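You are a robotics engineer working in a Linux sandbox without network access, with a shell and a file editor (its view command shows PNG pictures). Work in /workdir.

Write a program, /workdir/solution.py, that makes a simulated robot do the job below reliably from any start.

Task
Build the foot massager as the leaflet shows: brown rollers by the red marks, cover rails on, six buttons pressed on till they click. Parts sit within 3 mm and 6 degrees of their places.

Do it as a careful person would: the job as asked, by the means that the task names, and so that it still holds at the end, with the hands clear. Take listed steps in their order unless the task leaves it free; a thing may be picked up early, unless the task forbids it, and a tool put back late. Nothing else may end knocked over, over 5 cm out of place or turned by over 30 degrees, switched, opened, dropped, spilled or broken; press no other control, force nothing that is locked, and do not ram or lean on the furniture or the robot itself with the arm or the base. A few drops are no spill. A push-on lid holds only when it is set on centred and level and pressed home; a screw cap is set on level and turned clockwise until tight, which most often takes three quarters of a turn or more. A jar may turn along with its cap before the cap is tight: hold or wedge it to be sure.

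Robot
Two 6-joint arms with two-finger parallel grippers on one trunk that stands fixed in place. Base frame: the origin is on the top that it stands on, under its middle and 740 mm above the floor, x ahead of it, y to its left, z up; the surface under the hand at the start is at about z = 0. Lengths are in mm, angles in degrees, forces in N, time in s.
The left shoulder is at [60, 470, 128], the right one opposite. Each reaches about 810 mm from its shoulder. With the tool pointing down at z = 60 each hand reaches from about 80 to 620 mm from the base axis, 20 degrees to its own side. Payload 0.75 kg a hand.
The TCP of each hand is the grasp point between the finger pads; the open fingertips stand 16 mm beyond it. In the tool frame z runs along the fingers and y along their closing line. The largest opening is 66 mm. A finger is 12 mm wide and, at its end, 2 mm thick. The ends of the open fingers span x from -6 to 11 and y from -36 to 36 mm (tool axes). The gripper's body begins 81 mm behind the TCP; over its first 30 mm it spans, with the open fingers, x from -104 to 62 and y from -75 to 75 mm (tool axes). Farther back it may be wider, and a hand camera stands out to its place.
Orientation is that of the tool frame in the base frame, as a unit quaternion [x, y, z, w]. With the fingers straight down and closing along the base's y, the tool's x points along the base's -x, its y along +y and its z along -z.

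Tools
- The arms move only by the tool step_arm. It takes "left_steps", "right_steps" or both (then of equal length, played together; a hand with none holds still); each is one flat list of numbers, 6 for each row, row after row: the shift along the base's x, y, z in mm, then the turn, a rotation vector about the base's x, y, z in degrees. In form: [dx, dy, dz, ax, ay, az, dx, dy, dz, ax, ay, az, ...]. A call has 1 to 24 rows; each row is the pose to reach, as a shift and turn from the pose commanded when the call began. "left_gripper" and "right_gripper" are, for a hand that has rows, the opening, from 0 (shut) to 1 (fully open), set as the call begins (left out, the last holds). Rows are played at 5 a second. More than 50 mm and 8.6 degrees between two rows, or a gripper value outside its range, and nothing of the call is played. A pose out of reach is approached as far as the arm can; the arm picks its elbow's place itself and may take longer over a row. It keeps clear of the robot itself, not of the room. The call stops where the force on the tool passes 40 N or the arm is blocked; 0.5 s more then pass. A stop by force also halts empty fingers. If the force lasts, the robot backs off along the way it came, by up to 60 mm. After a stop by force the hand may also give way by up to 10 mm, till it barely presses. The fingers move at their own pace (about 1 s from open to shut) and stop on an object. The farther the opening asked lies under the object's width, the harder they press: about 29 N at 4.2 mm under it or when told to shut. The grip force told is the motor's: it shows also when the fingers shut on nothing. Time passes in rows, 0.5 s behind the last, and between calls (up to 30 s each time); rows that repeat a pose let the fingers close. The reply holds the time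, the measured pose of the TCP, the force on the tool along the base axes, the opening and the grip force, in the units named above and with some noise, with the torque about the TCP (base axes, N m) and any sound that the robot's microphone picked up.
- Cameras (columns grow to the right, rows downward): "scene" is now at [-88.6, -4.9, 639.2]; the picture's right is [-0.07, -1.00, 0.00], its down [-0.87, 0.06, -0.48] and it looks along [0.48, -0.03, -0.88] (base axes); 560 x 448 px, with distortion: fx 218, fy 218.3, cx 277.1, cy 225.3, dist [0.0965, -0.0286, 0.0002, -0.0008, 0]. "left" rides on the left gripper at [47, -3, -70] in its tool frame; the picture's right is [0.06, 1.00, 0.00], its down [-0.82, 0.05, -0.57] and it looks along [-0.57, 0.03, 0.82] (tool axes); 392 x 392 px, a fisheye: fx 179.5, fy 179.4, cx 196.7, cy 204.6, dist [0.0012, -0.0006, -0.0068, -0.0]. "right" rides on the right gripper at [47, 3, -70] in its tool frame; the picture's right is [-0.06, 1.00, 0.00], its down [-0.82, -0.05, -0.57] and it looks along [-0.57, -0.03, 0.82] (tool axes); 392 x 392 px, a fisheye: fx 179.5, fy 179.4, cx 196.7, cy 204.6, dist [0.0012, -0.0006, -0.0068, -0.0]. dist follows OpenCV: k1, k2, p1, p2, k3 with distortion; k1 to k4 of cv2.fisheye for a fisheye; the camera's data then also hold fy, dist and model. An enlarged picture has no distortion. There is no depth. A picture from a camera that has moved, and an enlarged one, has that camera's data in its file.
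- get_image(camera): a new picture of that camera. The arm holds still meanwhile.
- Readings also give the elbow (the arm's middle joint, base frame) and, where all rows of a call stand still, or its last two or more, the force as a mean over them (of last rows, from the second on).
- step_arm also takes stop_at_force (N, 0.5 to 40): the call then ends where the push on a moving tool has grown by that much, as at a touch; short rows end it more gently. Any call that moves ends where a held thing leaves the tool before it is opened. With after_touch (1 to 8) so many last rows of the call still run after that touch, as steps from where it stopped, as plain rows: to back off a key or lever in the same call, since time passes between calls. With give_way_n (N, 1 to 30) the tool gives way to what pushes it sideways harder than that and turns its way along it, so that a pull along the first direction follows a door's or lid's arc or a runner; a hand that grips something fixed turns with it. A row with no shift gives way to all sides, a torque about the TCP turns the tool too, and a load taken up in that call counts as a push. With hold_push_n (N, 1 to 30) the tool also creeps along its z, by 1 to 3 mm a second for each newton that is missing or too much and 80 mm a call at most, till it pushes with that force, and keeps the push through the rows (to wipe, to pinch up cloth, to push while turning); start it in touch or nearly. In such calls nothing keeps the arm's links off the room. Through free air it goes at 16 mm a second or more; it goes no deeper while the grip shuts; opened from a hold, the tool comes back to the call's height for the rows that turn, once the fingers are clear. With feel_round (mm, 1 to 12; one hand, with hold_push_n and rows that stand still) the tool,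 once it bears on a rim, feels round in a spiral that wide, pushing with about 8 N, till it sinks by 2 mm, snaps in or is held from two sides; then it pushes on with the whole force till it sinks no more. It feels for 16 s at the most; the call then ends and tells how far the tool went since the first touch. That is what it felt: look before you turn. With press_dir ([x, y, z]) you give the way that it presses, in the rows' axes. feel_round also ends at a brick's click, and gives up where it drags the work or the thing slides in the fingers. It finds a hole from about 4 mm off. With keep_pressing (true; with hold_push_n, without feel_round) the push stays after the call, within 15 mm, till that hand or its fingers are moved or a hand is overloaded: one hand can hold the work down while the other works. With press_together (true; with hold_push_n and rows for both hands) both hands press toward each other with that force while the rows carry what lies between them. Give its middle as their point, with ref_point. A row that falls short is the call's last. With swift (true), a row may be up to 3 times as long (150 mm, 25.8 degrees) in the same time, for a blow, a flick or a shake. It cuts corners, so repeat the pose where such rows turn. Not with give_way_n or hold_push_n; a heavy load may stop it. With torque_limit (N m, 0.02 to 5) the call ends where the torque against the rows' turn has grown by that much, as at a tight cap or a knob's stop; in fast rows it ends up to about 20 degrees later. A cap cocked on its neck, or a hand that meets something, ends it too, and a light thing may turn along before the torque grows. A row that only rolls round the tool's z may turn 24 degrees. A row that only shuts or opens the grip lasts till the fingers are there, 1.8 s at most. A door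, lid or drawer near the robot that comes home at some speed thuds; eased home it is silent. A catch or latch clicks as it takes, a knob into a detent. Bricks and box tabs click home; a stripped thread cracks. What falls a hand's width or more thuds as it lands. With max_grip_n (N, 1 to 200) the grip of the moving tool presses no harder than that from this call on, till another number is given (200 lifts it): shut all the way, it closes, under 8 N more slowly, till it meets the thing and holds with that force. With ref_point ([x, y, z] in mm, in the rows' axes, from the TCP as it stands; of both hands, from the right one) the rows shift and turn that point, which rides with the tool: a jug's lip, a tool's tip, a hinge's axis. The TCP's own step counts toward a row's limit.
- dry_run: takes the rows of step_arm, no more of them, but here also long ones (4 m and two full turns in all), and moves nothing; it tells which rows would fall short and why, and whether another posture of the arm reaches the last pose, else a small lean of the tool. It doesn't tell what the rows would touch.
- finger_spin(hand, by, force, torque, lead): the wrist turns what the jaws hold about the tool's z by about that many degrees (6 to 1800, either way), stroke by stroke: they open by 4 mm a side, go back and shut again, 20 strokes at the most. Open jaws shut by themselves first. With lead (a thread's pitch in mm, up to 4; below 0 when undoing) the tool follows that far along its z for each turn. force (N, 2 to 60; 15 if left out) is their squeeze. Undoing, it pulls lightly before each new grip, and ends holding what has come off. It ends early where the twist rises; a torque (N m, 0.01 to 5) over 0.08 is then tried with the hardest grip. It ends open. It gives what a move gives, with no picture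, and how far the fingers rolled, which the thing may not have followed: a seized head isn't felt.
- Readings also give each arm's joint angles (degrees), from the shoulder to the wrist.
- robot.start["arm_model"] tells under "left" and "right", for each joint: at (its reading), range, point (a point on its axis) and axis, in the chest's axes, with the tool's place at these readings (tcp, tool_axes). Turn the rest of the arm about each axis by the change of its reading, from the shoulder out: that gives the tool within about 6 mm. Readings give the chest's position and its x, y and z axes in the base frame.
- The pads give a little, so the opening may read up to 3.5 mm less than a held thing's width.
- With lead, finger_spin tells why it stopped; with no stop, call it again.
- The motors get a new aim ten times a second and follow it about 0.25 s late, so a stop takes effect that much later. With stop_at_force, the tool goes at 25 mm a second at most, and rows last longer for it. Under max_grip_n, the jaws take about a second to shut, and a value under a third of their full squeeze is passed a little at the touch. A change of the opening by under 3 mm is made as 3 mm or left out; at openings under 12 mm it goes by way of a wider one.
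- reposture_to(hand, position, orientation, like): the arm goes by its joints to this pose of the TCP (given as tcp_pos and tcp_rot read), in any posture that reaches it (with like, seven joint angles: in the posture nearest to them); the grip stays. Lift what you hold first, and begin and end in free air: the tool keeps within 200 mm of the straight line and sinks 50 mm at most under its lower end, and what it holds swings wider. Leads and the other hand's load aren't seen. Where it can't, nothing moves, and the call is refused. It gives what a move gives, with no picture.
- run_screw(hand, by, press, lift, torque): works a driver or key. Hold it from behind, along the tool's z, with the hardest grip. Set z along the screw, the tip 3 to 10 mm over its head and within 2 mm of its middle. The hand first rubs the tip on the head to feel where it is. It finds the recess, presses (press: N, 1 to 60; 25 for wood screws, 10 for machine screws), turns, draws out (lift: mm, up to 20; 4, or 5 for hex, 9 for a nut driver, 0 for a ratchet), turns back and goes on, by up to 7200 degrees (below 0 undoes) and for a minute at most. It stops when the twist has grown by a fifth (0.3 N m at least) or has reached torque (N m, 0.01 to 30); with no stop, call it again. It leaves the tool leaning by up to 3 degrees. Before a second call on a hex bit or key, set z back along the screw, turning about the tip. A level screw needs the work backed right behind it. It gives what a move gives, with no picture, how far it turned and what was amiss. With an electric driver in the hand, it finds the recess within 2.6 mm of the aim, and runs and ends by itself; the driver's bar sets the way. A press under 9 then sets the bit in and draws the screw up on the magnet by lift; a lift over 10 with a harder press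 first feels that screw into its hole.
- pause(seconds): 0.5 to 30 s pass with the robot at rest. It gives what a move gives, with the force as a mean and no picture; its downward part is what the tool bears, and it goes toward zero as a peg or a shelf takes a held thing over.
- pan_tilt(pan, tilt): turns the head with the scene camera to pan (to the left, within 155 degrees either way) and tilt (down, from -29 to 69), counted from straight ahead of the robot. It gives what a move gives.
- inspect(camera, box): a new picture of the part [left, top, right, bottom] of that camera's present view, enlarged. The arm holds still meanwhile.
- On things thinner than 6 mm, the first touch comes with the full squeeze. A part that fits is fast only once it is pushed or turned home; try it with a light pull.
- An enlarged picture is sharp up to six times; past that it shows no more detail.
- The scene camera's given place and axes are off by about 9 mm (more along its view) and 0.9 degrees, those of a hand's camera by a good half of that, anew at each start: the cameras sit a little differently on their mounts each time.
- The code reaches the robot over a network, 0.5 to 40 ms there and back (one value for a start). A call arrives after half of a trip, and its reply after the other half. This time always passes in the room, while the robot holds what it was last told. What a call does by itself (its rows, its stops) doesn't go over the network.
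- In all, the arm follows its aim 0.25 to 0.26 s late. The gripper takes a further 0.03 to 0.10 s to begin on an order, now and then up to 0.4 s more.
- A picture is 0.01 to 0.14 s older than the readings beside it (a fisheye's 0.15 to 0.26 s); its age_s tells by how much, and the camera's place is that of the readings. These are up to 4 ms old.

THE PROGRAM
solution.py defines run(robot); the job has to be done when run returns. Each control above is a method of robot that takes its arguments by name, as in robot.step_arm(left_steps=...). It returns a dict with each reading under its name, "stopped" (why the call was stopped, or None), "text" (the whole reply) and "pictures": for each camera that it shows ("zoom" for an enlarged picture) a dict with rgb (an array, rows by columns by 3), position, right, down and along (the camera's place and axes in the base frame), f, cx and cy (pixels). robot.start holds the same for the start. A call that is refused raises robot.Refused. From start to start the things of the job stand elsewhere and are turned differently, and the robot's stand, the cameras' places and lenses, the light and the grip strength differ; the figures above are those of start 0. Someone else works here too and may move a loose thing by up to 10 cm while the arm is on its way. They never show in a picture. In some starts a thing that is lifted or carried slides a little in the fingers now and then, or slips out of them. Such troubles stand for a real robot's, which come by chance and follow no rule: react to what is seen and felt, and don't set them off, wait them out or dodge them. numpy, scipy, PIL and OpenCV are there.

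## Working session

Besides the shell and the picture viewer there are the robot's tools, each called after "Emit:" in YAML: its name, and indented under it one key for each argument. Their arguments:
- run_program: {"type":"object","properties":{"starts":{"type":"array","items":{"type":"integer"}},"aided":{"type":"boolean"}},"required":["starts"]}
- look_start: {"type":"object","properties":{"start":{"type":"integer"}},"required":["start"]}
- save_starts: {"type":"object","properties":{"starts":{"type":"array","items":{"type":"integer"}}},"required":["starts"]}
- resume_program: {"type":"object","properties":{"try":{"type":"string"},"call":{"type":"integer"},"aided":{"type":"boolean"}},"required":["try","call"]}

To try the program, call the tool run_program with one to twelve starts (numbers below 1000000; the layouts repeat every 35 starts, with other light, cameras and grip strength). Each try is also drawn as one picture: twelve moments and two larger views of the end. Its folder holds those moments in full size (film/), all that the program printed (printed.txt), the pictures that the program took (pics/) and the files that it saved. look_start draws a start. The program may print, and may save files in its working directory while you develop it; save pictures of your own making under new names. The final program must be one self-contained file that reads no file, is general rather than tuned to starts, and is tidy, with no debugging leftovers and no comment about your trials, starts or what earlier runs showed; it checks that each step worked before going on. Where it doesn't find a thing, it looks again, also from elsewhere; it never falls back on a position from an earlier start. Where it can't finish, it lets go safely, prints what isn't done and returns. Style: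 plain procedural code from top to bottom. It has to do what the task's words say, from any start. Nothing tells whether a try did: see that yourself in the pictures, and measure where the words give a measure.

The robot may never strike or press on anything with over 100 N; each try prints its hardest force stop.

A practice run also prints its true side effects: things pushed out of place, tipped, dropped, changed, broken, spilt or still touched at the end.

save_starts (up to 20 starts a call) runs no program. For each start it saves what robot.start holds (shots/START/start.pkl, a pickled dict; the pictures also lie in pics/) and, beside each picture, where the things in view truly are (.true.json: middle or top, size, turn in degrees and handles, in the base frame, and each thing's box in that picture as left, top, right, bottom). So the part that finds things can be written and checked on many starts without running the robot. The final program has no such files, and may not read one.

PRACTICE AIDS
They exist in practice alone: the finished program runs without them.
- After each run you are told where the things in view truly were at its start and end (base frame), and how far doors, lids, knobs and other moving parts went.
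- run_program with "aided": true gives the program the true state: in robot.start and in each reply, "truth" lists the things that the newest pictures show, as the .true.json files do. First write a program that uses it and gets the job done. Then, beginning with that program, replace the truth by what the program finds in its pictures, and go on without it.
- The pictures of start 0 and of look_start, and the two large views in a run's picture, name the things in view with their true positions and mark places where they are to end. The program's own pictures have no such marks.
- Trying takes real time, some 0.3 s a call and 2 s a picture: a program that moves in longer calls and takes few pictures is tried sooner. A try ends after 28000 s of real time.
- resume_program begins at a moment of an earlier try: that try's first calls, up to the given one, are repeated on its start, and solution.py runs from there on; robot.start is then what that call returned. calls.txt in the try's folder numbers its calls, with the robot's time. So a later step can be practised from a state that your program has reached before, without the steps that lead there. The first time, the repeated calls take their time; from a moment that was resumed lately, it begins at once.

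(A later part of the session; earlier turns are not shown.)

```bash
cd /workdir; ls; wc -l src/*.py; cat mk.sh
```

```text
__pycache__
dev
mk.sh
old
pics
runs
shots
solution.py
src
start0
tools.py
v
   49 src/00_head.py
   63 src/10_geometry.py
  161 src/20_shapes.py
  201 src/30_edges.py
  163 src/40_arm.py
  158 src/50_survey.py
  354 src/60_room.py
  162 src/70_plan.py
  397 src/80_job.py
 1708 total
#!/bin/sh
cd /workdir; if [ "$1" = final ]; then cat src/*.py > solution.py; else cat src/*.py dev/tail.py $1 > solution.py; fi; python3 -m py_compile solution.py
```

```bash
cd /workdir; cat src/00_head.py src/10_geometry.py src/20_shapes.py
```

```text
"""Builds the foot massager: eight rollers into the frame, three rails over them, six buttons on the pegs.

Lengths are in mm and angles in degrees. A pose is a 4 x 4 matrix. A thing is a dict with its kind and
its pose. The own x of a roller, rail or button runs along its length or axis (a button's from the hole
to the dome). The frame's own x runs along the rollers, and its red marks lie towards its own -y.
"""
import itertools

import cv2
import numpy as np
from numpy.linalg import inv, norm
from scipy.optimize import least_squares
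from scipy.spatial.transform import Rotation

ROWS = ("smooth", "ribbed", "green", "ribbed")
NAMES = {"smooth": "brown roller", "ribbed": "ribbed roller", "green": "green roller", "rail": "cover rail",
         "button": "button"}
ROLLERS = ("smooth", "ribbed", "green")
WALLS, SLOTS, PEGS = (-111.3, 0.0, 111.3), (-68.25, -22.75, 22.75, 68.25), (-93.2, 93.2)
PLATE_TOP, SLOT_FLOOR, AXLE_HEIGHT, WALL_TOP, PEG_TOP = 11.6, 26.3, 30.4, 35.6, 57.0

SHOULDER, UPPER_ARM, FOREARM, WRIST_TO_TOOL = (60.0, 470.0, 128.0), (59.5, 0.0, 300.0), 300.0, 199.7
LOWEST, HIGHEST = np.array([-165, -95, 30, -120, 12, -167]), np.array([165, 67, 171, 120, 122, 167])
SAG, PLAY = np.array([0, -0.87, -0.27, 0, -0.07, 0]), np.array([0.2, 0.85, 0.5, 0.22, 0.25, 0.3])
HEAD_POSES = ((0, 60), (0, 60), (8, 56), (-8, 64))
PARK, TRAVEL_HEIGHT = (260, 420, 280), 85
UP = np.array([0.0, 0.0, 1.0])
DOWN = np.diag([-1.0, 1.0, -1.0])
RESTING = {"smooth": 15.7, "ribbed": 15.7, "green": 15.7, "rail": 6.0, "button": 9.0}
WIDTHS = {"smooth": 31.5, "ribbed": 31.5, "green": 31.5, "rail": 22.0, "button": 21.0}
UPRIGHT = dict.fromkeys(RESTING, np.eye(3)) | {"button": np.array([[0, 0, -1], [0, 1, 0], [1, 0, 0.0]])}
REDNESS = {"smooth": 0.7, "ribbed": 0.7, "green": -0.7, "rail": 0.7, "button": 0.7, "axle": -0.7, "mat": -0.7}
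GATES = {"smooth": 21.5, "ribbed": 21.5, "green": 21.5, "rail": 23.5, "button": 11.0}
GUIDED = dict.fromkeys(ROLLERS, 9.0) | {"rail": 18.0}
ENTERED = dict.fromkeys(ROLLERS, 10.0) | {"rail": 16.0, "button": 4.5}
RECOGNISED = dict.fromkeys(ROLLERS, 0.33) | {"rail": 0.5, "button": 0.75}
AIMS = dict.fromkeys(ROLLERS, (1.3, 1.3, 0.4, 0.4, 0.4, 1)) | {"rail": (1.6, 1.6, 0.4, 0.6, 0.6, 3),
                                                               "button": (1.1, 1.1, 0.4, 0.3, 0.3, 0.05)}
MISSES = ((0, 0, 0), (0, 0, 0), (1.3, 0, 0), (-1.3, 0, 0), (0, 1.2, 0), (0, -1.2, 0), (0, 0, 0))
DEPTHS = dict.fromkeys(ROLLERS, (4, 6, 10.5)) | {"rail": (10.5, 12.5), "button": (10, 11.5)}
OFF_CENTRE = dict.fromkeys(ROLLERS, {0: 0, -22: 5, 22: 5, -52: 7, 52: 7}) | {"rail": {-45.5: 0, 0: 0.7, 45.5: 5},
                                                                                "button": {0: 0}}
SQUEEZES = ((11, 0, 0), (7, 0, 4), (5, 1, 8), (4, 3, 13), (4, 6, 19))
FINGER_MIDDLE, RELAY, CARE = 3.6, 3.0, 1.5
LEAFLET_HALF, MAT_HALF, BASKET_HALF, TABLE_HALF = (3, 214, 153), (145, 105, 4), (147, 106, 44), (398, 610, 0)
CELL = 2.5
CELLS = np.stack(np.meshgrid(np.arange(-50, 770, CELL), np.arange(-520, 620, CELL), 0, indexing="ij"), -1)[:, :, 0]


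# ---------------------------------------------------------------- poses

def turn(vector):
    """Rotation matrices of rotation vectors."""
    vector = np.asarray(vector, float)
    return Rotation.from_rotvec(vector.reshape(-1, 3), degrees=True).as_matrix().reshape(vector.shape + (3,))


def about(axis, angle):
    """Rotation matrices about "x", "y" or "z"."""
    return turn(np.multiply.outer(angle, np.eye(3)["xyz".index(axis)]))


def pose(R=np.eye(3), p=(0, 0, 0)):
    T = np.zeros(np.broadcast_shapes(np.shape(R)[:-2], np.shape(p)[:-1]) + (4, 4))
    T[..., :3, :3], T[..., :3, 3], T[..., 3, 3] = R, p, 1
    return T


def twist(x):
    """The pose of a shift and a turn, given as six numbers."""
    x = np.asarray(x, float)
    return pose(turn(x[..., 3:]), x[..., :3])


def gap(T1, T0):
    """Shift and turn, along the outer axes, that lead from T0 to T1."""
    R = T1[..., :3, :3] @ np.swapaxes(T0[..., :3, :3], -1, -2)
    vector = Rotation.from_matrix(R.reshape(-1, 3, 3)).as_rotvec(degrees=True).reshape(R.shape[:-1])
    return np.concatenate([T1[..., :3, 3] - T0[..., :3, 3], vector], -1)


def moved(T, x):
    """T after a shift, and a turn about its own origin, along the outer axes."""
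    x = np.asarray(x, float)
    return pose(turn(x[..., 3:]) @ T[..., :3, :3], T[..., :3, 3] + x[..., :3])


def raised(T, height):
    return pose(T[..., :3, :3], T[..., :3, 3] + height * UP)


def carry(T, points):
    points = np.asarray(points, float)
    return points @ np.swapaxes(T[..., :3, :3], -1, -2) + (T[:3, 3] if T.ndim == 2 else T[..., None, :3, 3])


def unit(v):
    return v / (norm(v, axis=-1, keepdims=True) + 1e-12)


def angle_between(a, b):
    return np.degrees(np.arccos(np.clip((unit(a) * unit(b)).sum(-1), -1, 1)))


def heading(v):
    return np.degrees(np.arctan2(v[..., 1], v[..., 0]))


def grid(*axes):
    return np.stack(np.meshgrid(*axes, indexing="ij"), -1).reshape(-1, len(axes)).astype(float)


# ---------------------------------------------------------------- shapes

def body_profile(kind):
    """Places along the axis of a turned part's body, and its radius there."""
    if kind == "button":
        corners = np.array(BUTTON_SECTION)
        pieces = [np.linspace(a, b, int(norm(b - a) / 0.8), endpoint=False) for a, b in zip(corners, corners[1:])]
        return np.concatenate(pieces + [corners[-1:]]).T
    s = np.linspace(-BODY_END, BODY_END, 73)
    inner, outer, shape = BODIES[kind]
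    if kind == "smooth":
        return s, np.interp(abs(s), [shape, BODY_END], [outer, inner])
    return s, inner + (outer - inner) * abs(np.sin(np.pi * s / RIBS[kind])) ** shape


BUTTON_SECTION = ((-9, 9.0), (-6.4, 10.45), (3.3, 10.45), (7.1, 8.0), (9.2, 0.1))
BODIES = {"smooth": (13.8, 15.9, 31.2), "ribbed": (13.3, 16.0, 1), "green": (13.3, 15.8, 0.8)}
BODY_END = 43.55
RIBS = {"ribbed": BODY_END / 6, "green": BODY_END / 3}
PROFILES = {kind: body_profile(kind) for kind in ROLLERS + ("button",)}
AXLE_END, AXLE_RADIUS, RAIL_HALF, RAIL_HOLE, BUTTON_HOLE, PEG_RADIUS = 53.0, 3.25, (105, 11, 5.9), 4.6, 4.3, 3.95
FINGERTIP = 14.2


def finger_section(back):
    """The span of a finger in the tool's x, and outwards from the opening, so far behind its tip."""
    return -1.35 - 0.363 * back, 8.63 + 0.19 * back + 0.7 * np.maximum(back - 45, 0), 0.1 * back, 1.6 + 0.457 * back


def thing_size(thing):
    """How far the thing reaches from its origin."""
    if "half" in thing:
        return norm(thing["half"])
    return {"button": 14, "frame": 170, "rail": 108, "fingers": 110}.get(thing["kind"], 56)


def box_distance(P, half, middle=(0, 0, 0)):
    d = np.abs(P - middle) - half
    return np.maximum(np.maximum(d[..., 0], d[..., 1]), d[..., 2])


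def distance(thing, points):
    """About how far the points lie from the thing; below zero inside it."""
    P = carry(inv(thing["pose"]), points)
    kind, x, y, z = thing["kind"], P[..., 0], P[..., 1], P[..., 2]
    if kind in PROFILES:
        s, r = PROFILES[kind]
        body = np.maximum(np.hypot(y, z) - np.interp(x, s, r), abs(x) - s[-1])
        if kind == "button":
            return np.maximum(body, norm(P, axis=-1) - 12.2)
        return np.minimum(body, np.maximum(np.hypot(y, z) - AXLE_RADIUS, abs(x) - AXLE_END))
    if kind == "rail":
        return np.maximum(box_distance(P, RAIL_HALF), RAIL_HOLE - np.hypot(abs(x) - PEGS[1], y))
    if kind == "frame":
        x, y = np.minimum(abs(x), abs(abs(x) - WALLS[2])), abs(y)
        beside = np.minimum(np.minimum(abs(y - SLOTS[2]), abs(y - SLOTS[3])) - 4.8, 105 - y)
        teeth = np.maximum(np.maximum(-beside, z - WALL_TOP), z - WALL_TOP + 2 - beside)
        wall = np.maximum(np.maximum(x - 11, y - 105), np.minimum(z - SLOT_FLOOR, teeth))
        peg = np.maximum(np.hypot(x, y - PEGS[1]) - PEG_RADIUS, z - PEG_TOP)
        return np.minimum(np.minimum(wall, peg), box_distance(P, (123, 105, PLATE_TOP)))
    if kind == "fingers":
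        y, back = abs(y) - thing["opening"] / 2, FINGERTIP - z
        x0, x1, y0, y1 = finger_section(back)
        slider = box_distance(np.stack([x, y, back], -1), (25, 20, 20), (-1, 27, 69))
        return np.minimum(slider, np.max([-back, back - 50, x0 - x, x - x1, y0 - y, y - y1], axis=0))
    if kind == "post":
        return np.maximum(np.hypot(x, y) - thing["half"][0], abs(z) - thing["half"][2])
    return box_distance(P, thing["half"])


def lines(ends, step):
    """Points along straight edges, and the edges' directions."""
    points, directions = [], []
    for a, b in np.array(ends, float):
        count = max(2, int(norm(b - a) / step))
        points.append(a + np.outer(np.arange(1, count + 1) / (count + 1), b - a))
        directions.append(np.tile(unit(b - a), (count, 1)))
    return np.concatenate(points), np.concatenate(directions)


def circle(middle, radius, axis, count):
    a = np.radians(np.arange(count) * 360 / count)
    ring = np.roll(np.stack([0 * a, np.cos(a), np.sin(a)], 1), "xyz".index(axis), 1)
    return middle + radius * ring, np.cross(np.eye(3)["xyz".index(axis)], ring)


def turned_contour(s, r, eye, steps=48):
    """Where the rays from the eye graze a body turned about x, and the contour's direction there."""
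    ds, dr = np.repeat(np.diff(s), 2), np.repeat(np.diff(r), 2)
    a = np.radians(np.linspace(0, 360, steps + 1))
    ring, axis = np.stack([0 * a, np.cos(a), np.sin(a)], 1), np.array([1.0, 0, 0])
    P = np.repeat(s, 2)[1:-1, None, None] * axis + np.repeat(r, 2)[1:-1, None, None] * ring
    N = unit(ds[:, None, None] * ring - dr[:, None, None] * axis)
    facing, both, found = ((eye - P) * N).sum(2), np.concatenate([P, N], 2), []
    for i, j in ((np.s_[:-1], np.s_[1:]), (np.s_[::2, :-1], np.s_[::2, 1:])):
        at = facing[i] * facing[j] < 0
        t = (facing[i][at] / (facing[i][at] - facing[j][at]))[:, None]
        found.append(both[i][at] * (1 - t) + both[j][at] * t)
    P, N = np.split(np.concatenate(found), 2, 1)
    return P, unit(np.cross(N, eye - P))


def frame_edges():
    ends = []
    for s in (-1, 1):
        for z in (1, PLATE_TOP - 1):
            ends += [[(-121, 106 * s, z), (121, 106 * s, z)], [(124 * s, -103, z), (124 * s, 103, z)]]
        ends += [[(19 * s, y, 11.8), (92.3 * s, y, 11.8)] for y in (-103.3, -91.2)]
        ends += [[(x * s, -103.3, 11.8), (x * s, -91.2, 11.8)] for x in (19, 92.3)]
    teeth = list(zip([-105] + [y + 4.8 for y in SLOTS], [y - 4.8 for y in SLOTS] + [105]))
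    for wall in WALLS:
        for x in (wall - 11, wall + 11):
            ends.append([(x, -105, PLATE_TOP), (x, 105, PLATE_TOP)])
            ends += [[(x, a + 2, WALL_TOP), (x, b - 2, WALL_TOP)] for a, b in teeth]
            ends += [[(x, y - 4.8, SLOT_FLOOR), (x, y + 4.8, SLOT_FLOOR)] for y in SLOTS]
        across = [(y, z) for a, b in teeth for y, z in ((a, WALL_TOP - 2), (a + 2, WALL_TOP),
                                                        (b, WALL_TOP - 2), (b - 2, WALL_TOP))]
        across += [(y + d, SLOT_FLOOR) for y in SLOTS for d in (-4.8, 4.8)]
        ends += [[(wall - 11, y, z), (wall + 11, y, z)] for y, z in across]
    return lines(ends, 5)


FRAME_EDGES = frame_edges()


def outline(thing, eye):
    """Points on the edges that the thing shows to the eye, and the edges' directions, in its own axes."""
    kind, eye = thing["kind"], carry(inv(thing["pose"]), eye)
    if kind == "button":
        s, r = PROFILES[kind]
        pieces = [turned_contour(np.r_[s[0], s, s[-1]], np.r_[0, r, 0], eye, 72)]
        if eye[0] < s[0]:
            pieces += [circle([s[0], 0, 0], radius, "x", 24) for radius in (BUTTON_HOLE, r[0])]
    elif kind in ROLLERS:
        s, r = PROFILES[kind]
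        end_s = np.r_[np.linspace(s[-1], AXLE_END - 1, 7), AXLE_END, AXLE_END]
        end_r = np.r_[[AXLE_RADIUS] * 7, AXLE_RADIUS - 1, 0]
        pieces = [turned_contour(np.r_[-end_s[::-1], s, end_s], np.r_[end_r[::-1], r, end_r], eye)]
        if abs(eye[0]) > s[-1] + 8:
            pieces.append(circle([np.sign(eye[0]) * s[-1], 0, 0], r[-1], "x", 24))
    elif kind == "rail":
        corners = grid(*[(-1, 1)] * 3) * RAIL_HALF
        pieces = [lines([(a, b) for a, b in itertools.combinations(corners, 2) if (a != b).sum() == 1], 3)]
        pieces += [circle([x, 0, np.sign(eye[2]) * RAIL_HALF[2]], RAIL_HOLE, "z", 24) for x in PEGS]
    elif kind == "mat":
        corners = np.multiply([(1, 1, 1), (1, -1, 1), (-1, -1, 1), (-1, 1, 1)], MAT_HALF)
        pieces = [lines(list(zip(corners, np.roll(corners, 1, 0))), 3)]
    elif kind == "frame":
        pieces = [FRAME_EDGES]
        for x, y in grid(WALLS, PEGS):
            side = PEG_RADIUS * unit(np.cross(UP, eye - [x, y, 0]))
            ends = [[[x, y, WALL_TOP + 1] + d, [x, y, PEG_TOP] + d] for d in (side, -side)]
            pieces.append(lines(ends, 4))
    else:
        tip, outer, inner = finger_section(0), finger_section(30), finger_section(45)
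        path = np.array([(outer[1], outer[3], -30), (tip[1], tip[3], 0), (tip[1], tip[2], 0), (tip[0], tip[2], 0),
                         (inner[0], inner[2], -45)]) + [0, thing["opening"] / 2, FINGERTIP]
        pieces = [lines(list(zip(side, side[1:])), 0.8) for side in (path, path * [1, -1, 1])]
    return [np.concatenate(part) for part in zip(*pieces)]
```

```bash
cd /workdir; cat src/30_edges.py src/40_arm.py
```

```text
# ---------------------------------------------------------------- fitting shapes to pictures

def told_camera(picture):
    U, _, V = np.linalg.svd(np.stack([picture["right"], picture["down"], picture["along"]], 1))
    return pose(U @ V, picture["position"])


def make_view(picture, camera):
    """A picture with its camera's pose, brought to a common brightness."""
    image = picture["rgb"].astype(np.float32)
    image *= 150 / max(np.percentile(image[::4, ::4].max(2), 80), 40)
    return dict(picture, pose=camera, image=cv2.GaussianBlur(image, (0, 0), 0.7), fields={})


def pixels(view, points):
    X = carry(inv(view["pose"]), points)
    x, y, z = X[..., 0], X[..., 1], X[..., 2]
    if view.get("model") == "fisheye":
        r = np.hypot(x, y) + 1e-9
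        t = np.minimum(np.arctan2(r, z), 1.6)
        scale = t * np.polyval(np.r_[view["dist"][::-1], 1], t * t) / r
    else:
        scale = 1 / np.maximum(z, 1e-3)
        if view.get("model") == "radial":
            k1, k2, _, _, k3 = view["dist"]
            scale = scale * np.polyval([k3, k2, k1, 1], np.minimum((x * x + y * y) * scale ** 2, 3))
    return np.stack([view["cx"] + view["f"] * scale * x, view["cy"] + view.get("fy", view["f"]) * scale * y], -1) - 0.5


def sample(image, uv, how=cv2.INTER_LINEAR):
    return cv2.remap(image, uv.astype(np.float32), None, how, borderMode=cv2.BORDER_REPLICATE)


def in_picture(view, uv, margin=4):
    inside = ((uv > margin) & (uv < np.array(view["rgb"].shape[1::-1]) - margin)).all(-1)
    if view.get("model") == "fisheye":
        inside &= norm(uv - [view["cx"], view["cy"]], axis=-1) < view["f"]
    return inside


def hidden(points, eye, things, margin):
    """Which of the points lie behind the things, or within the margin of doing so."""
    rays, lengths, result = unit(eye - points), norm(eye - points, axis=1)[:, None], np.zeros(len(points), bool)
    steps = np.r_[np.geomspace(0.8, 30, 22), np.arange(33, 195, 3)] + max(margin, 0) * 2
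    for thing in things:
        size, offset = thing_size(thing), thing["pose"][:3, 3] - points
        ahead = (offset * rays).sum(1)
        near = ~result & (norm(np.cross(offset, rays), axis=1) < size) & (ahead > -size)
        if near.any():
            skipped = np.maximum(ahead[near, None] - size, 0)
            march = points[near, None] + rays[near, None] * np.minimum(skipped + steps, lengths[near] - 10)[..., None]
            result[near] = (distance(thing, march) < margin).any(1)
    return result


def visible_edges(view, thing, others):
    """The points of the thing's edges that the view shows, and the edges' directions. Its rails count to a frame."""
    eye, found = view["pose"][:3, 3], []
    pieces = [thing] + [dict(part, pose=thing["pose"] @ part["pose"]) for part in thing.get("parts", [])]
    for piece in pieces:
        if piece is thing or piece["kind"] == "rail":
            P, D = outline(piece, eye)
            X, D = carry(piece["pose"], P), D @ piece["pose"][:3, :3].T
            keep = in_picture(view, pixels(view, X))
            keep[keep] = ~hidden(X[keep], eye, [other for other in others if other is not thing], 1.0)
            keep[keep] = ~hidden(X[keep], eye, [other for other in pieces if other is not piece], 0.2)
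            keep[keep] = ~hidden(X[keep], eye, [piece], -0.15)
            found.append((X[keep], D[keep]))
    X, D = (np.concatenate(part) for part in zip(*found))
    cells = np.round(pixels(view, X) / pixels_per_mm(view, thing["pose"]) / (0.8 if thing["kind"] == "button" else 1.2))
    _, spaced = np.unique(cells @ [1, 1e4], return_index=True)
    return carry(inv(thing["pose"]), X[spaced]), D[spaced] @ thing["pose"][:3, :3]


def edge_motion(view, T, P, D):
    """Pixels of edge points, the edges' normals there, and how the pixels move when the pose T changes."""
    uv = pixels(view, carry(T, P))
    normal = unit(pixels(view, carry(T, P + 0.1 * D)) - uv)[:, ::-1] * [1, -1]
    return uv, normal, (pixels(view, carry(T @ twist(0.01 * np.eye(6)), P)) - uv) / 0.01


def pixels_per_mm(view, T):
    return view["f"] / norm(T[:3, 3] - view["pose"][:3, 3])


def find_edges(view, uv, normal, reach):
    """How far along each normal the likeliest edge lies, and whether there is one."""
    steps = np.arange(-np.ceil(reach) - 1, reach + 1.5, 0.5)
    track = uv[:, None] + steps[:, None] * normal[:, None]
    sideways = (normal[:, ::-1] * [1, -1])[:, None]
    colours = sum(sample(view["image"], track + k * sideways, cv2.INTER_CUBIC) for k in (-1, 0, 1)) / 3
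    change = norm(colours[:, 2:] - colours[:, :-2], axis=2)
    before, here, after, steps = change[:, :-2], change[:, 1:-1], change[:, 2:], steps[2:-2]
    merit = ((here >= before) & (here > after)) * np.minimum(here, 25) * np.exp(-1.4 * (steps / reach) ** 2)
    best = np.arange(len(uv)), merit.argmax(1)
    bend = np.minimum(before[best] - 2 * here[best] + after[best], -1e-6)
    return steps[best[1]] + 0.25 * (before[best] - after[best]) / bend, (merit[best] > 0) & (here[best] > 4)


def refine(views, thing, others, spread, reaches=(2.0, 1.2, 0.6)):
    """The thing, moved till its edges lie on those in the views, with the share of them that is found.

    The spread tells how far off the given pose may be, along and about the thing's own axes."""
    fit, x, doubt = dict(thing, share=0.0, count=0), np.zeros(6), np.diag(np.asarray(spread, float) ** -2)
    others = [other for other in others if other is not thing]
    for reach in reaches:
        rows, offsets, widths, total = [np.zeros((0, 6))], [[]], [[]], 0
        for view in views:
            P, D = visible_edges(view, fit, others)
            if len(P):
                uv, normal, motion = edge_motion(view, fit["pose"], P, D)
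                span = max(2.0, reach * pixels_per_mm(view, fit["pose"]))
                offset, found = find_edges(view, uv, normal, span)
                rows.append((motion * normal).sum(2).T[found])
                offsets.append(offset[found])
                widths.append(np.full(found.sum(), span / 4))
                total += len(P)
        A, b, width = np.concatenate(rows), np.concatenate(offsets), np.concatenate(widths)
        if len(b) < 10:
            return dict(fit, share=0.0, count=0)
        step = np.zeros(6)
        for _ in range(12):
            weight = 0.25 / (width ** 2 + (A @ step - b) ** 2)
            sureness = A.T @ (A * weight[:, None]) + doubt
            step = np.linalg.solve(sureness, A.T @ (weight * b) - doubt @ x)
        x, count = x + step, (abs(A @ step - b) < 1.6 * width).sum()
        fit.update(pose=fit["pose"] @ twist(step), share=count / total, count=count, sureness=sureness)
    return fit


def edge_field(view, blur):
    """For each pixel, which way an edge runs through it (the angle is doubled) and which way it gets redder."""
    if blur not in view["fields"]:
        image = cv2.GaussianBlur(view["image"], (0, 0), blur)
        gx, gy = cv2.Sobel(image, -1, 1, 0) * blur / 12, cv2.Sobel(image, -1, 0, 1) * blur / 12
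        xx, xy, yy = (gx * gx).sum(2), (gx * gy).sum(2), (gy * gy).sum(2)
        tint = np.log((image[..., 0] + 6) / (image[..., 1] + 6))
        redder = np.stack([cv2.Sobel(tint, -1, 1, 0), cv2.Sobel(tint, -1, 0, 1)], 2) * blur / 8
        view["fields"][blur] = np.dstack([np.stack([xx - yy, 2 * xy], 2) / (xx + yy + 16)[..., None],
                                          redder / np.hypot(norm(redder, axis=2), 0.04)[..., None]])
    return view["fields"][blur]


def expected_edges(view, thing, others, blur):
    """The view's edge field, and for the thing's edges their pixels, normals, motion, weight and the field due."""
    P, D = visible_edges(view, thing, others)
    uv, normal, motion = edge_motion(view, thing["pose"], P, D)
    X, roller = carry(thing["pose"], P), thing["kind"] in ROLLERS
    across = unit(np.cross(X - view["pose"][:3, 3], D @ thing["pose"][:3, :3].T))
    inwards = (distance(thing, X + 0.8 * across) < -0.1) * 1.0 - (distance(thing, X - 0.8 * across) < -0.1)
    inwards *= np.sign(((pixels(view, X + across) - uv) * normal).sum(1))
    inwards *= np.where(roller & (abs(P[:, 0]) > BODY_END + 0.5), REDNESS["axle"], REDNESS.get(thing["kind"], 0))
    wanted = np.c_[normal[:, 0] ** 2 - normal[:, 1] ** 2, 2 * normal[:, 0] * normal[:, 1], inwards[:, None] * normal]
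    field = edge_field(view, max(1.25, np.round(4 * blur * pixels_per_mm(view, thing["pose"])) / 4))
    return field, uv, normal, motion, 1.0 + 3 * (roller & (abs(P[:, 0]) > BODY_END - 2)), wanted.astype(np.float32)


def match(field, uv, wanted):
    """How well the field at these pixels is as wanted. The right change of tint counts for it, a wrong one hardly."""
    terms = sample(field, uv) * wanted
    return terms[..., 0] + terms[..., 1] + np.maximum(terms[..., 2] + terms[..., 3], -0.1)


def agreement(views, thing, others):
    """How well the views bear the thing's edges out: about 0 if not at all, and about 1 if well."""
    total, weights = 0.0, 10.0
    for view in views:
        field, uv, _, _, weight, wanted = expected_edges(view, thing, others, 0.35)
        if len(uv):
            total, weights = total + match(field, uv[None], wanted)[0] @ weight, weights + weight.sum()
    return total / weights


def locate(views, thing, others, spread):
    """The thing, moved to where its edges agree best with the views, by a search over the spread."""
    rng, spread, clues = np.random.default_rng(0), np.asarray(spread, float), []
    for view in views:
        field, uv, normal, motion, weight, wanted = expected_edges(view, thing, others, 0.7)
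        if len(uv) >= 10:
            A = (motion * normal).sum(2).T * spread
            leverage = ((A @ inv(A.T @ A + 30 * len(A) ** 0.5 * np.eye(6))) * A).sum(1)
            shares = np.cumsum(weight * (leverage + 0.5 * leverage.mean()))
            chosen = np.searchsorted(shares, (np.arange(160) + 0.5) / 160 * shares[-1])
            clues.append((field, uv[chosen], motion[:, chosen], wanted[chosen]))
    if not clues:
        return thing
    tries = rng.normal(size=(4000, 6)) * rng.choice([0.3, 1, 1], (4000, 1))
    for k in range(10):
        score = np.mean([match(field, uv + np.tensordot(tries * spread, motion, 1), wanted).mean(1)
                         for field, uv, motion, wanted in clues], 0) - 0.003 * (tries ** 2).sum(1)
        best = tries[np.argsort(-score)[:20]]
        tries = np.r_[best, np.repeat(best, 25, 0) + rng.normal(size=(500, 6)) * 0.35 * 0.75 ** k]
    return dict(thing, pose=thing["pose"] @ twist(best[0] * spread))


def fit_shape(views, rough, others, spread, reaches=(1.5, 1.0, 0.7)):
    """The thing as the views show it near the rough pose, with how well they bear it out."""
    thing = locate(views, locate(views, rough, others, spread), others, np.multiply(spread, 0.5))
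    thing = refine(views, thing, others, spread, reaches)
    return dict(thing, agreement=agreement(views, thing, others))

# ---------------------------------------------------------------- the arms

def forward(arm, q):
    """The tool's pose, the wrist and the elbow at the joint angles q."""
    upper = about("z", q[..., 0]) @ about("y", q[..., 1])
    elbow, fore = arm["shoulder"] + upper @ UPPER_ARM, upper @ about("y", q[..., 2])
    wrist = elbow + FOREARM * fore[..., 2]
    R = fore @ about("z", q[..., 3]) @ about("y", q[..., 4]) @ about("z", q[..., 5])
    return pose(R, wrist + WRIST_TO_TOOL * R[..., 2]), wrist, elbow


def inverse(arm, T):
    """The joint angles for the tool's pose T. Out of reach, the arm is stretched straight towards it."""
    d = T[..., :3, 3] - WRIST_TO_TOOL * T[..., :3, 2] - arm["shoulder"]
    upper, kink = norm(UPPER_ARM), np.degrees(np.arctan2(UPPER_ARM[0], UPPER_ARM[2]))
    bend = np.arccos(np.clip(((d * d).sum(-1) - upper ** 2 - FOREARM ** 2) / (2 * upper * FOREARM), -1, 1))
    lean = angle_between(d, UP) - np.degrees(np.arctan2(FOREARM * np.sin(bend), upper + FOREARM * np.cos(bend)))
    fore = about("z", heading(d)) @ about("y", lean + np.degrees(bend))
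    M = np.swapaxes(fore, -1, -2) @ T[..., :3, :3]
    return np.stack([heading(d), lean - kink, np.degrees(bend) + kink, heading(M[..., 2]),
                     angle_between(M[..., 2], UP), heading(M[..., 2, :] * [-1, 1, 1])], -1)


def read_tool(reply, hand):
    return pose(Rotation.from_quat(reply[hand + "_tcp_rot"]).as_matrix(), reply[hand + "_tcp_pos"])


def make_arm(start, hand):
    side = 1 if hand == "left" else -1
    arm = {"hand": hand, "side": side, "shoulder": np.multiply(SHOULDER, [1, side, 1]), "offsets": np.zeros(6),
           "lens": start["pictures"][hand],
           "told mount": inv(read_tool(start, hand)) @ told_camera(start["pictures"][hand]),
           "opening": start[hand + "_opening"], "held": None, "way": np.zeros(6), "force": np.zeros(3),
           "parked": False, "clicked": False, "failed": []}
    arm["q"], arm["mount"] = inverse(arm, read_tool(start, hand)), arm["told mount"]
    arm["command"] = arm["q"] + SAG
    return arm


def tool_pose(arm, q=None):
    """Where the tool truly is at the joint readings q."""
    return forward(arm, (arm["q"] if q is None else q) + arm["offsets"])[0]


def readings_for(arm, tool):
    return inverse(arm, tool) - arm["offsets"]


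def fingers(arm, tool=None):
    return {"kind": "fingers", "pose": tool_pose(arm) if tool is None else tool, "opening": arm["opening"]}


def held_part(arm, tool=None):
    """The part in the hand, with its pose in the room."""
    return dict(arm["held"], pose=(tool_pose(arm) if tool is None else tool) @ arm["held"]["pose"])


def strain(arm, tools):
    """How ill these poses of the tool suit the arm; infinite where it can't take them."""
    q = readings_for(arm, tools)
    room = np.minimum(q - LOWEST, HIGHEST - q).min(-1)
    room = np.where(tools[..., 1, 3] * arm["side"] > -240, room, -1)
    return np.where(room > 0, 2 * np.exp(-abs(room) / 10) + (q[..., 3] / 70) ** 2, np.inf)


def send(robot, arm, commands, **options):
    """Leads the arm through these commands, which are given as joint angles. Gives the last reply."""
    hand, poses = arm["hand"], forward(arm, np.vstack([arm["command"], commands]))[0]
    for i in range(0, len(commands), 24):
        rows = gap(poses[i + 1:i + 25], poses[i])
        reply = robot.step_arm(**{hand + "_steps": rows.ravel().tolist()}, **options)
        arm.update(q=inverse(arm, read_tool(reply, hand)), command=commands[i + len(rows) - 1], parked=False,
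                   opening=reply[hand + "_opening"], clicked=arm["clicked"] or "snap" in str(reply.get("heard")),
                   force=np.array(reply.get(hand + "_mean force", reply[hand + "_wrist_force"])))
        if reply["stopped"] or "hold_push_n" in options:
            arm["command"] = arm["q"] + SAG
            break
    return reply


def arc(start, end, count, lift=0):
    """Joint angles that ease from start to end, with the upper arm lifted by so much on the way."""
    t = np.linspace(0, 1, count + 1)
    q = start + np.outer(0.3 * t + 0.35 * (1 - np.cos(np.pi * t)), end - start)
    q[:, 1] -= lift * 4 * t * (1 - t)
    return q


def glide(robot, arm, command, pace=8, lift=0, rest=2, **options):
    """Eases the command to these joint angles, by pace mm a row at the most, and lets the arm come to rest."""
    for count in itertools.count(2):
        commands = arc(arm["command"], command, count, lift)
        poses = forward(arm, commands)[0]
        steps = gap(poses[1:], poses[:-1])
        if norm(steps[:, :3], axis=1).max() < pace and norm(steps[:, 3:], axis=1).max() < 7.5:
            return send(robot, arm, np.vstack([commands[1:]] + [command] * rest), **options)


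def reach(robot, arm, tool, pace=12, lift=0, **options):
    """Moves the tool to this pose, with the play of the joints allowed for. Tells whether it went unhindered."""
    q = readings_for(arm, tool)
    arm["way"] = np.where(abs(q - arm["q"]) > 0.15, np.sign(q - arm["q"]), arm["way"])
    if lift:
        arm["way"][1] = 1
    reply = glide(robot, arm, q + SAG + 0.7 * PLAY * arm["way"], pace, lift, **options)
    return not reply["stopped"]


def attain(robot, arm, tool, pace=12, lift=0, **options):
    """As reach, for a pose in free air. Tells whether the tool is there.

    A free arm lags by no more than its play. A wider gap is an error in the tally of commands, and is put right."""
    for attempt in range(3):
        if not reach(robot, arm, tool, pace, 0 if attempt else lift, **options) or norm(arm["force"]) > 20:
            return False
        arm["command"] = arm["q"] + SAG + np.clip(arm["command"] - arm["q"] - SAG, -1.2 * PLAY - 0.1, 1.2 * PLAY + 0.1)
        if norm(gap(tool, tool_pose(arm))) < 6:
            return True
    return False


def nudge(robot, arm, anchor, goal, weights):
    """One small correction that brings the anchor, a pose fixed to the tool, nearer to the goal."""
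    here = tool_pose(arm) @ anchor
    J = (gap(tool_pose(arm, arm["q"] + 0.01 * np.eye(6)) @ anchor, here) * weights / 0.01).T
    step = np.linalg.solve(J.T @ J + np.diag([0.8, 4, 2, 0.5, 0.5, 0.3]) ** 2, J.T @ (gap(goal, here) * weights))
    turns_back = (np.sign(step) != arm["way"]) & (abs(step) > 0.05)
    arm["way"] = np.where(turns_back, np.sign(step), arm["way"])
    return glide(robot, arm, arm["command"] + 0.8 * step + turns_back * arm["way"] * PLAY, 3)


def settle(robot, arm, anchor, goal, weights, tries=8):
    """Corrects the arm till the anchor's weighted error is under 1. Tells whether that came about."""
    for attempt in range(tries + 1):
        if norm(gap(goal, tool_pose(arm) @ anchor) * weights) < 1:
            return True
        if attempt == tries or norm(arm["force"]) > 14:
            break
        if nudge(robot, arm, anchor, goal, np.divide(weights, weights[0]))["stopped"]:
            break
    return False


def relax(robot, arm):
    """Takes the push off the arm."""
    glide(robot, arm, arm["q"] + SAG + np.clip(arm["command"] - arm["q"] - SAG, -PLAY, PLAY) / 2, 6, rest=1)


def bear_down(robot, arm, push, rows, **options):
    """Pushes straight down with so many newtons, and then eases off."""
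    send(robot, arm, np.tile(arm["command"], (rows, 1)), hold_push_n=push, press_dir=[0, 0, -1], **options)
    lowest = tool_pose(arm)
    for _ in range(8):
        if arm["force"][2] < 8 or tool_pose(arm)[2, 3] > lowest[2, 3] + 1.5:
            break
        glide(robot, arm, readings_for(arm, raised(tool_pose(arm), 3)) + SAG, 6)
        arm["command"] = arm["q"] + SAG


def set_fingers(robot, arm, opening):
    send(robot, arm, np.tile(arm["command"], (5, 1)), **{arm["hand"] + "_gripper": min(opening / 66, 1.0)})
```

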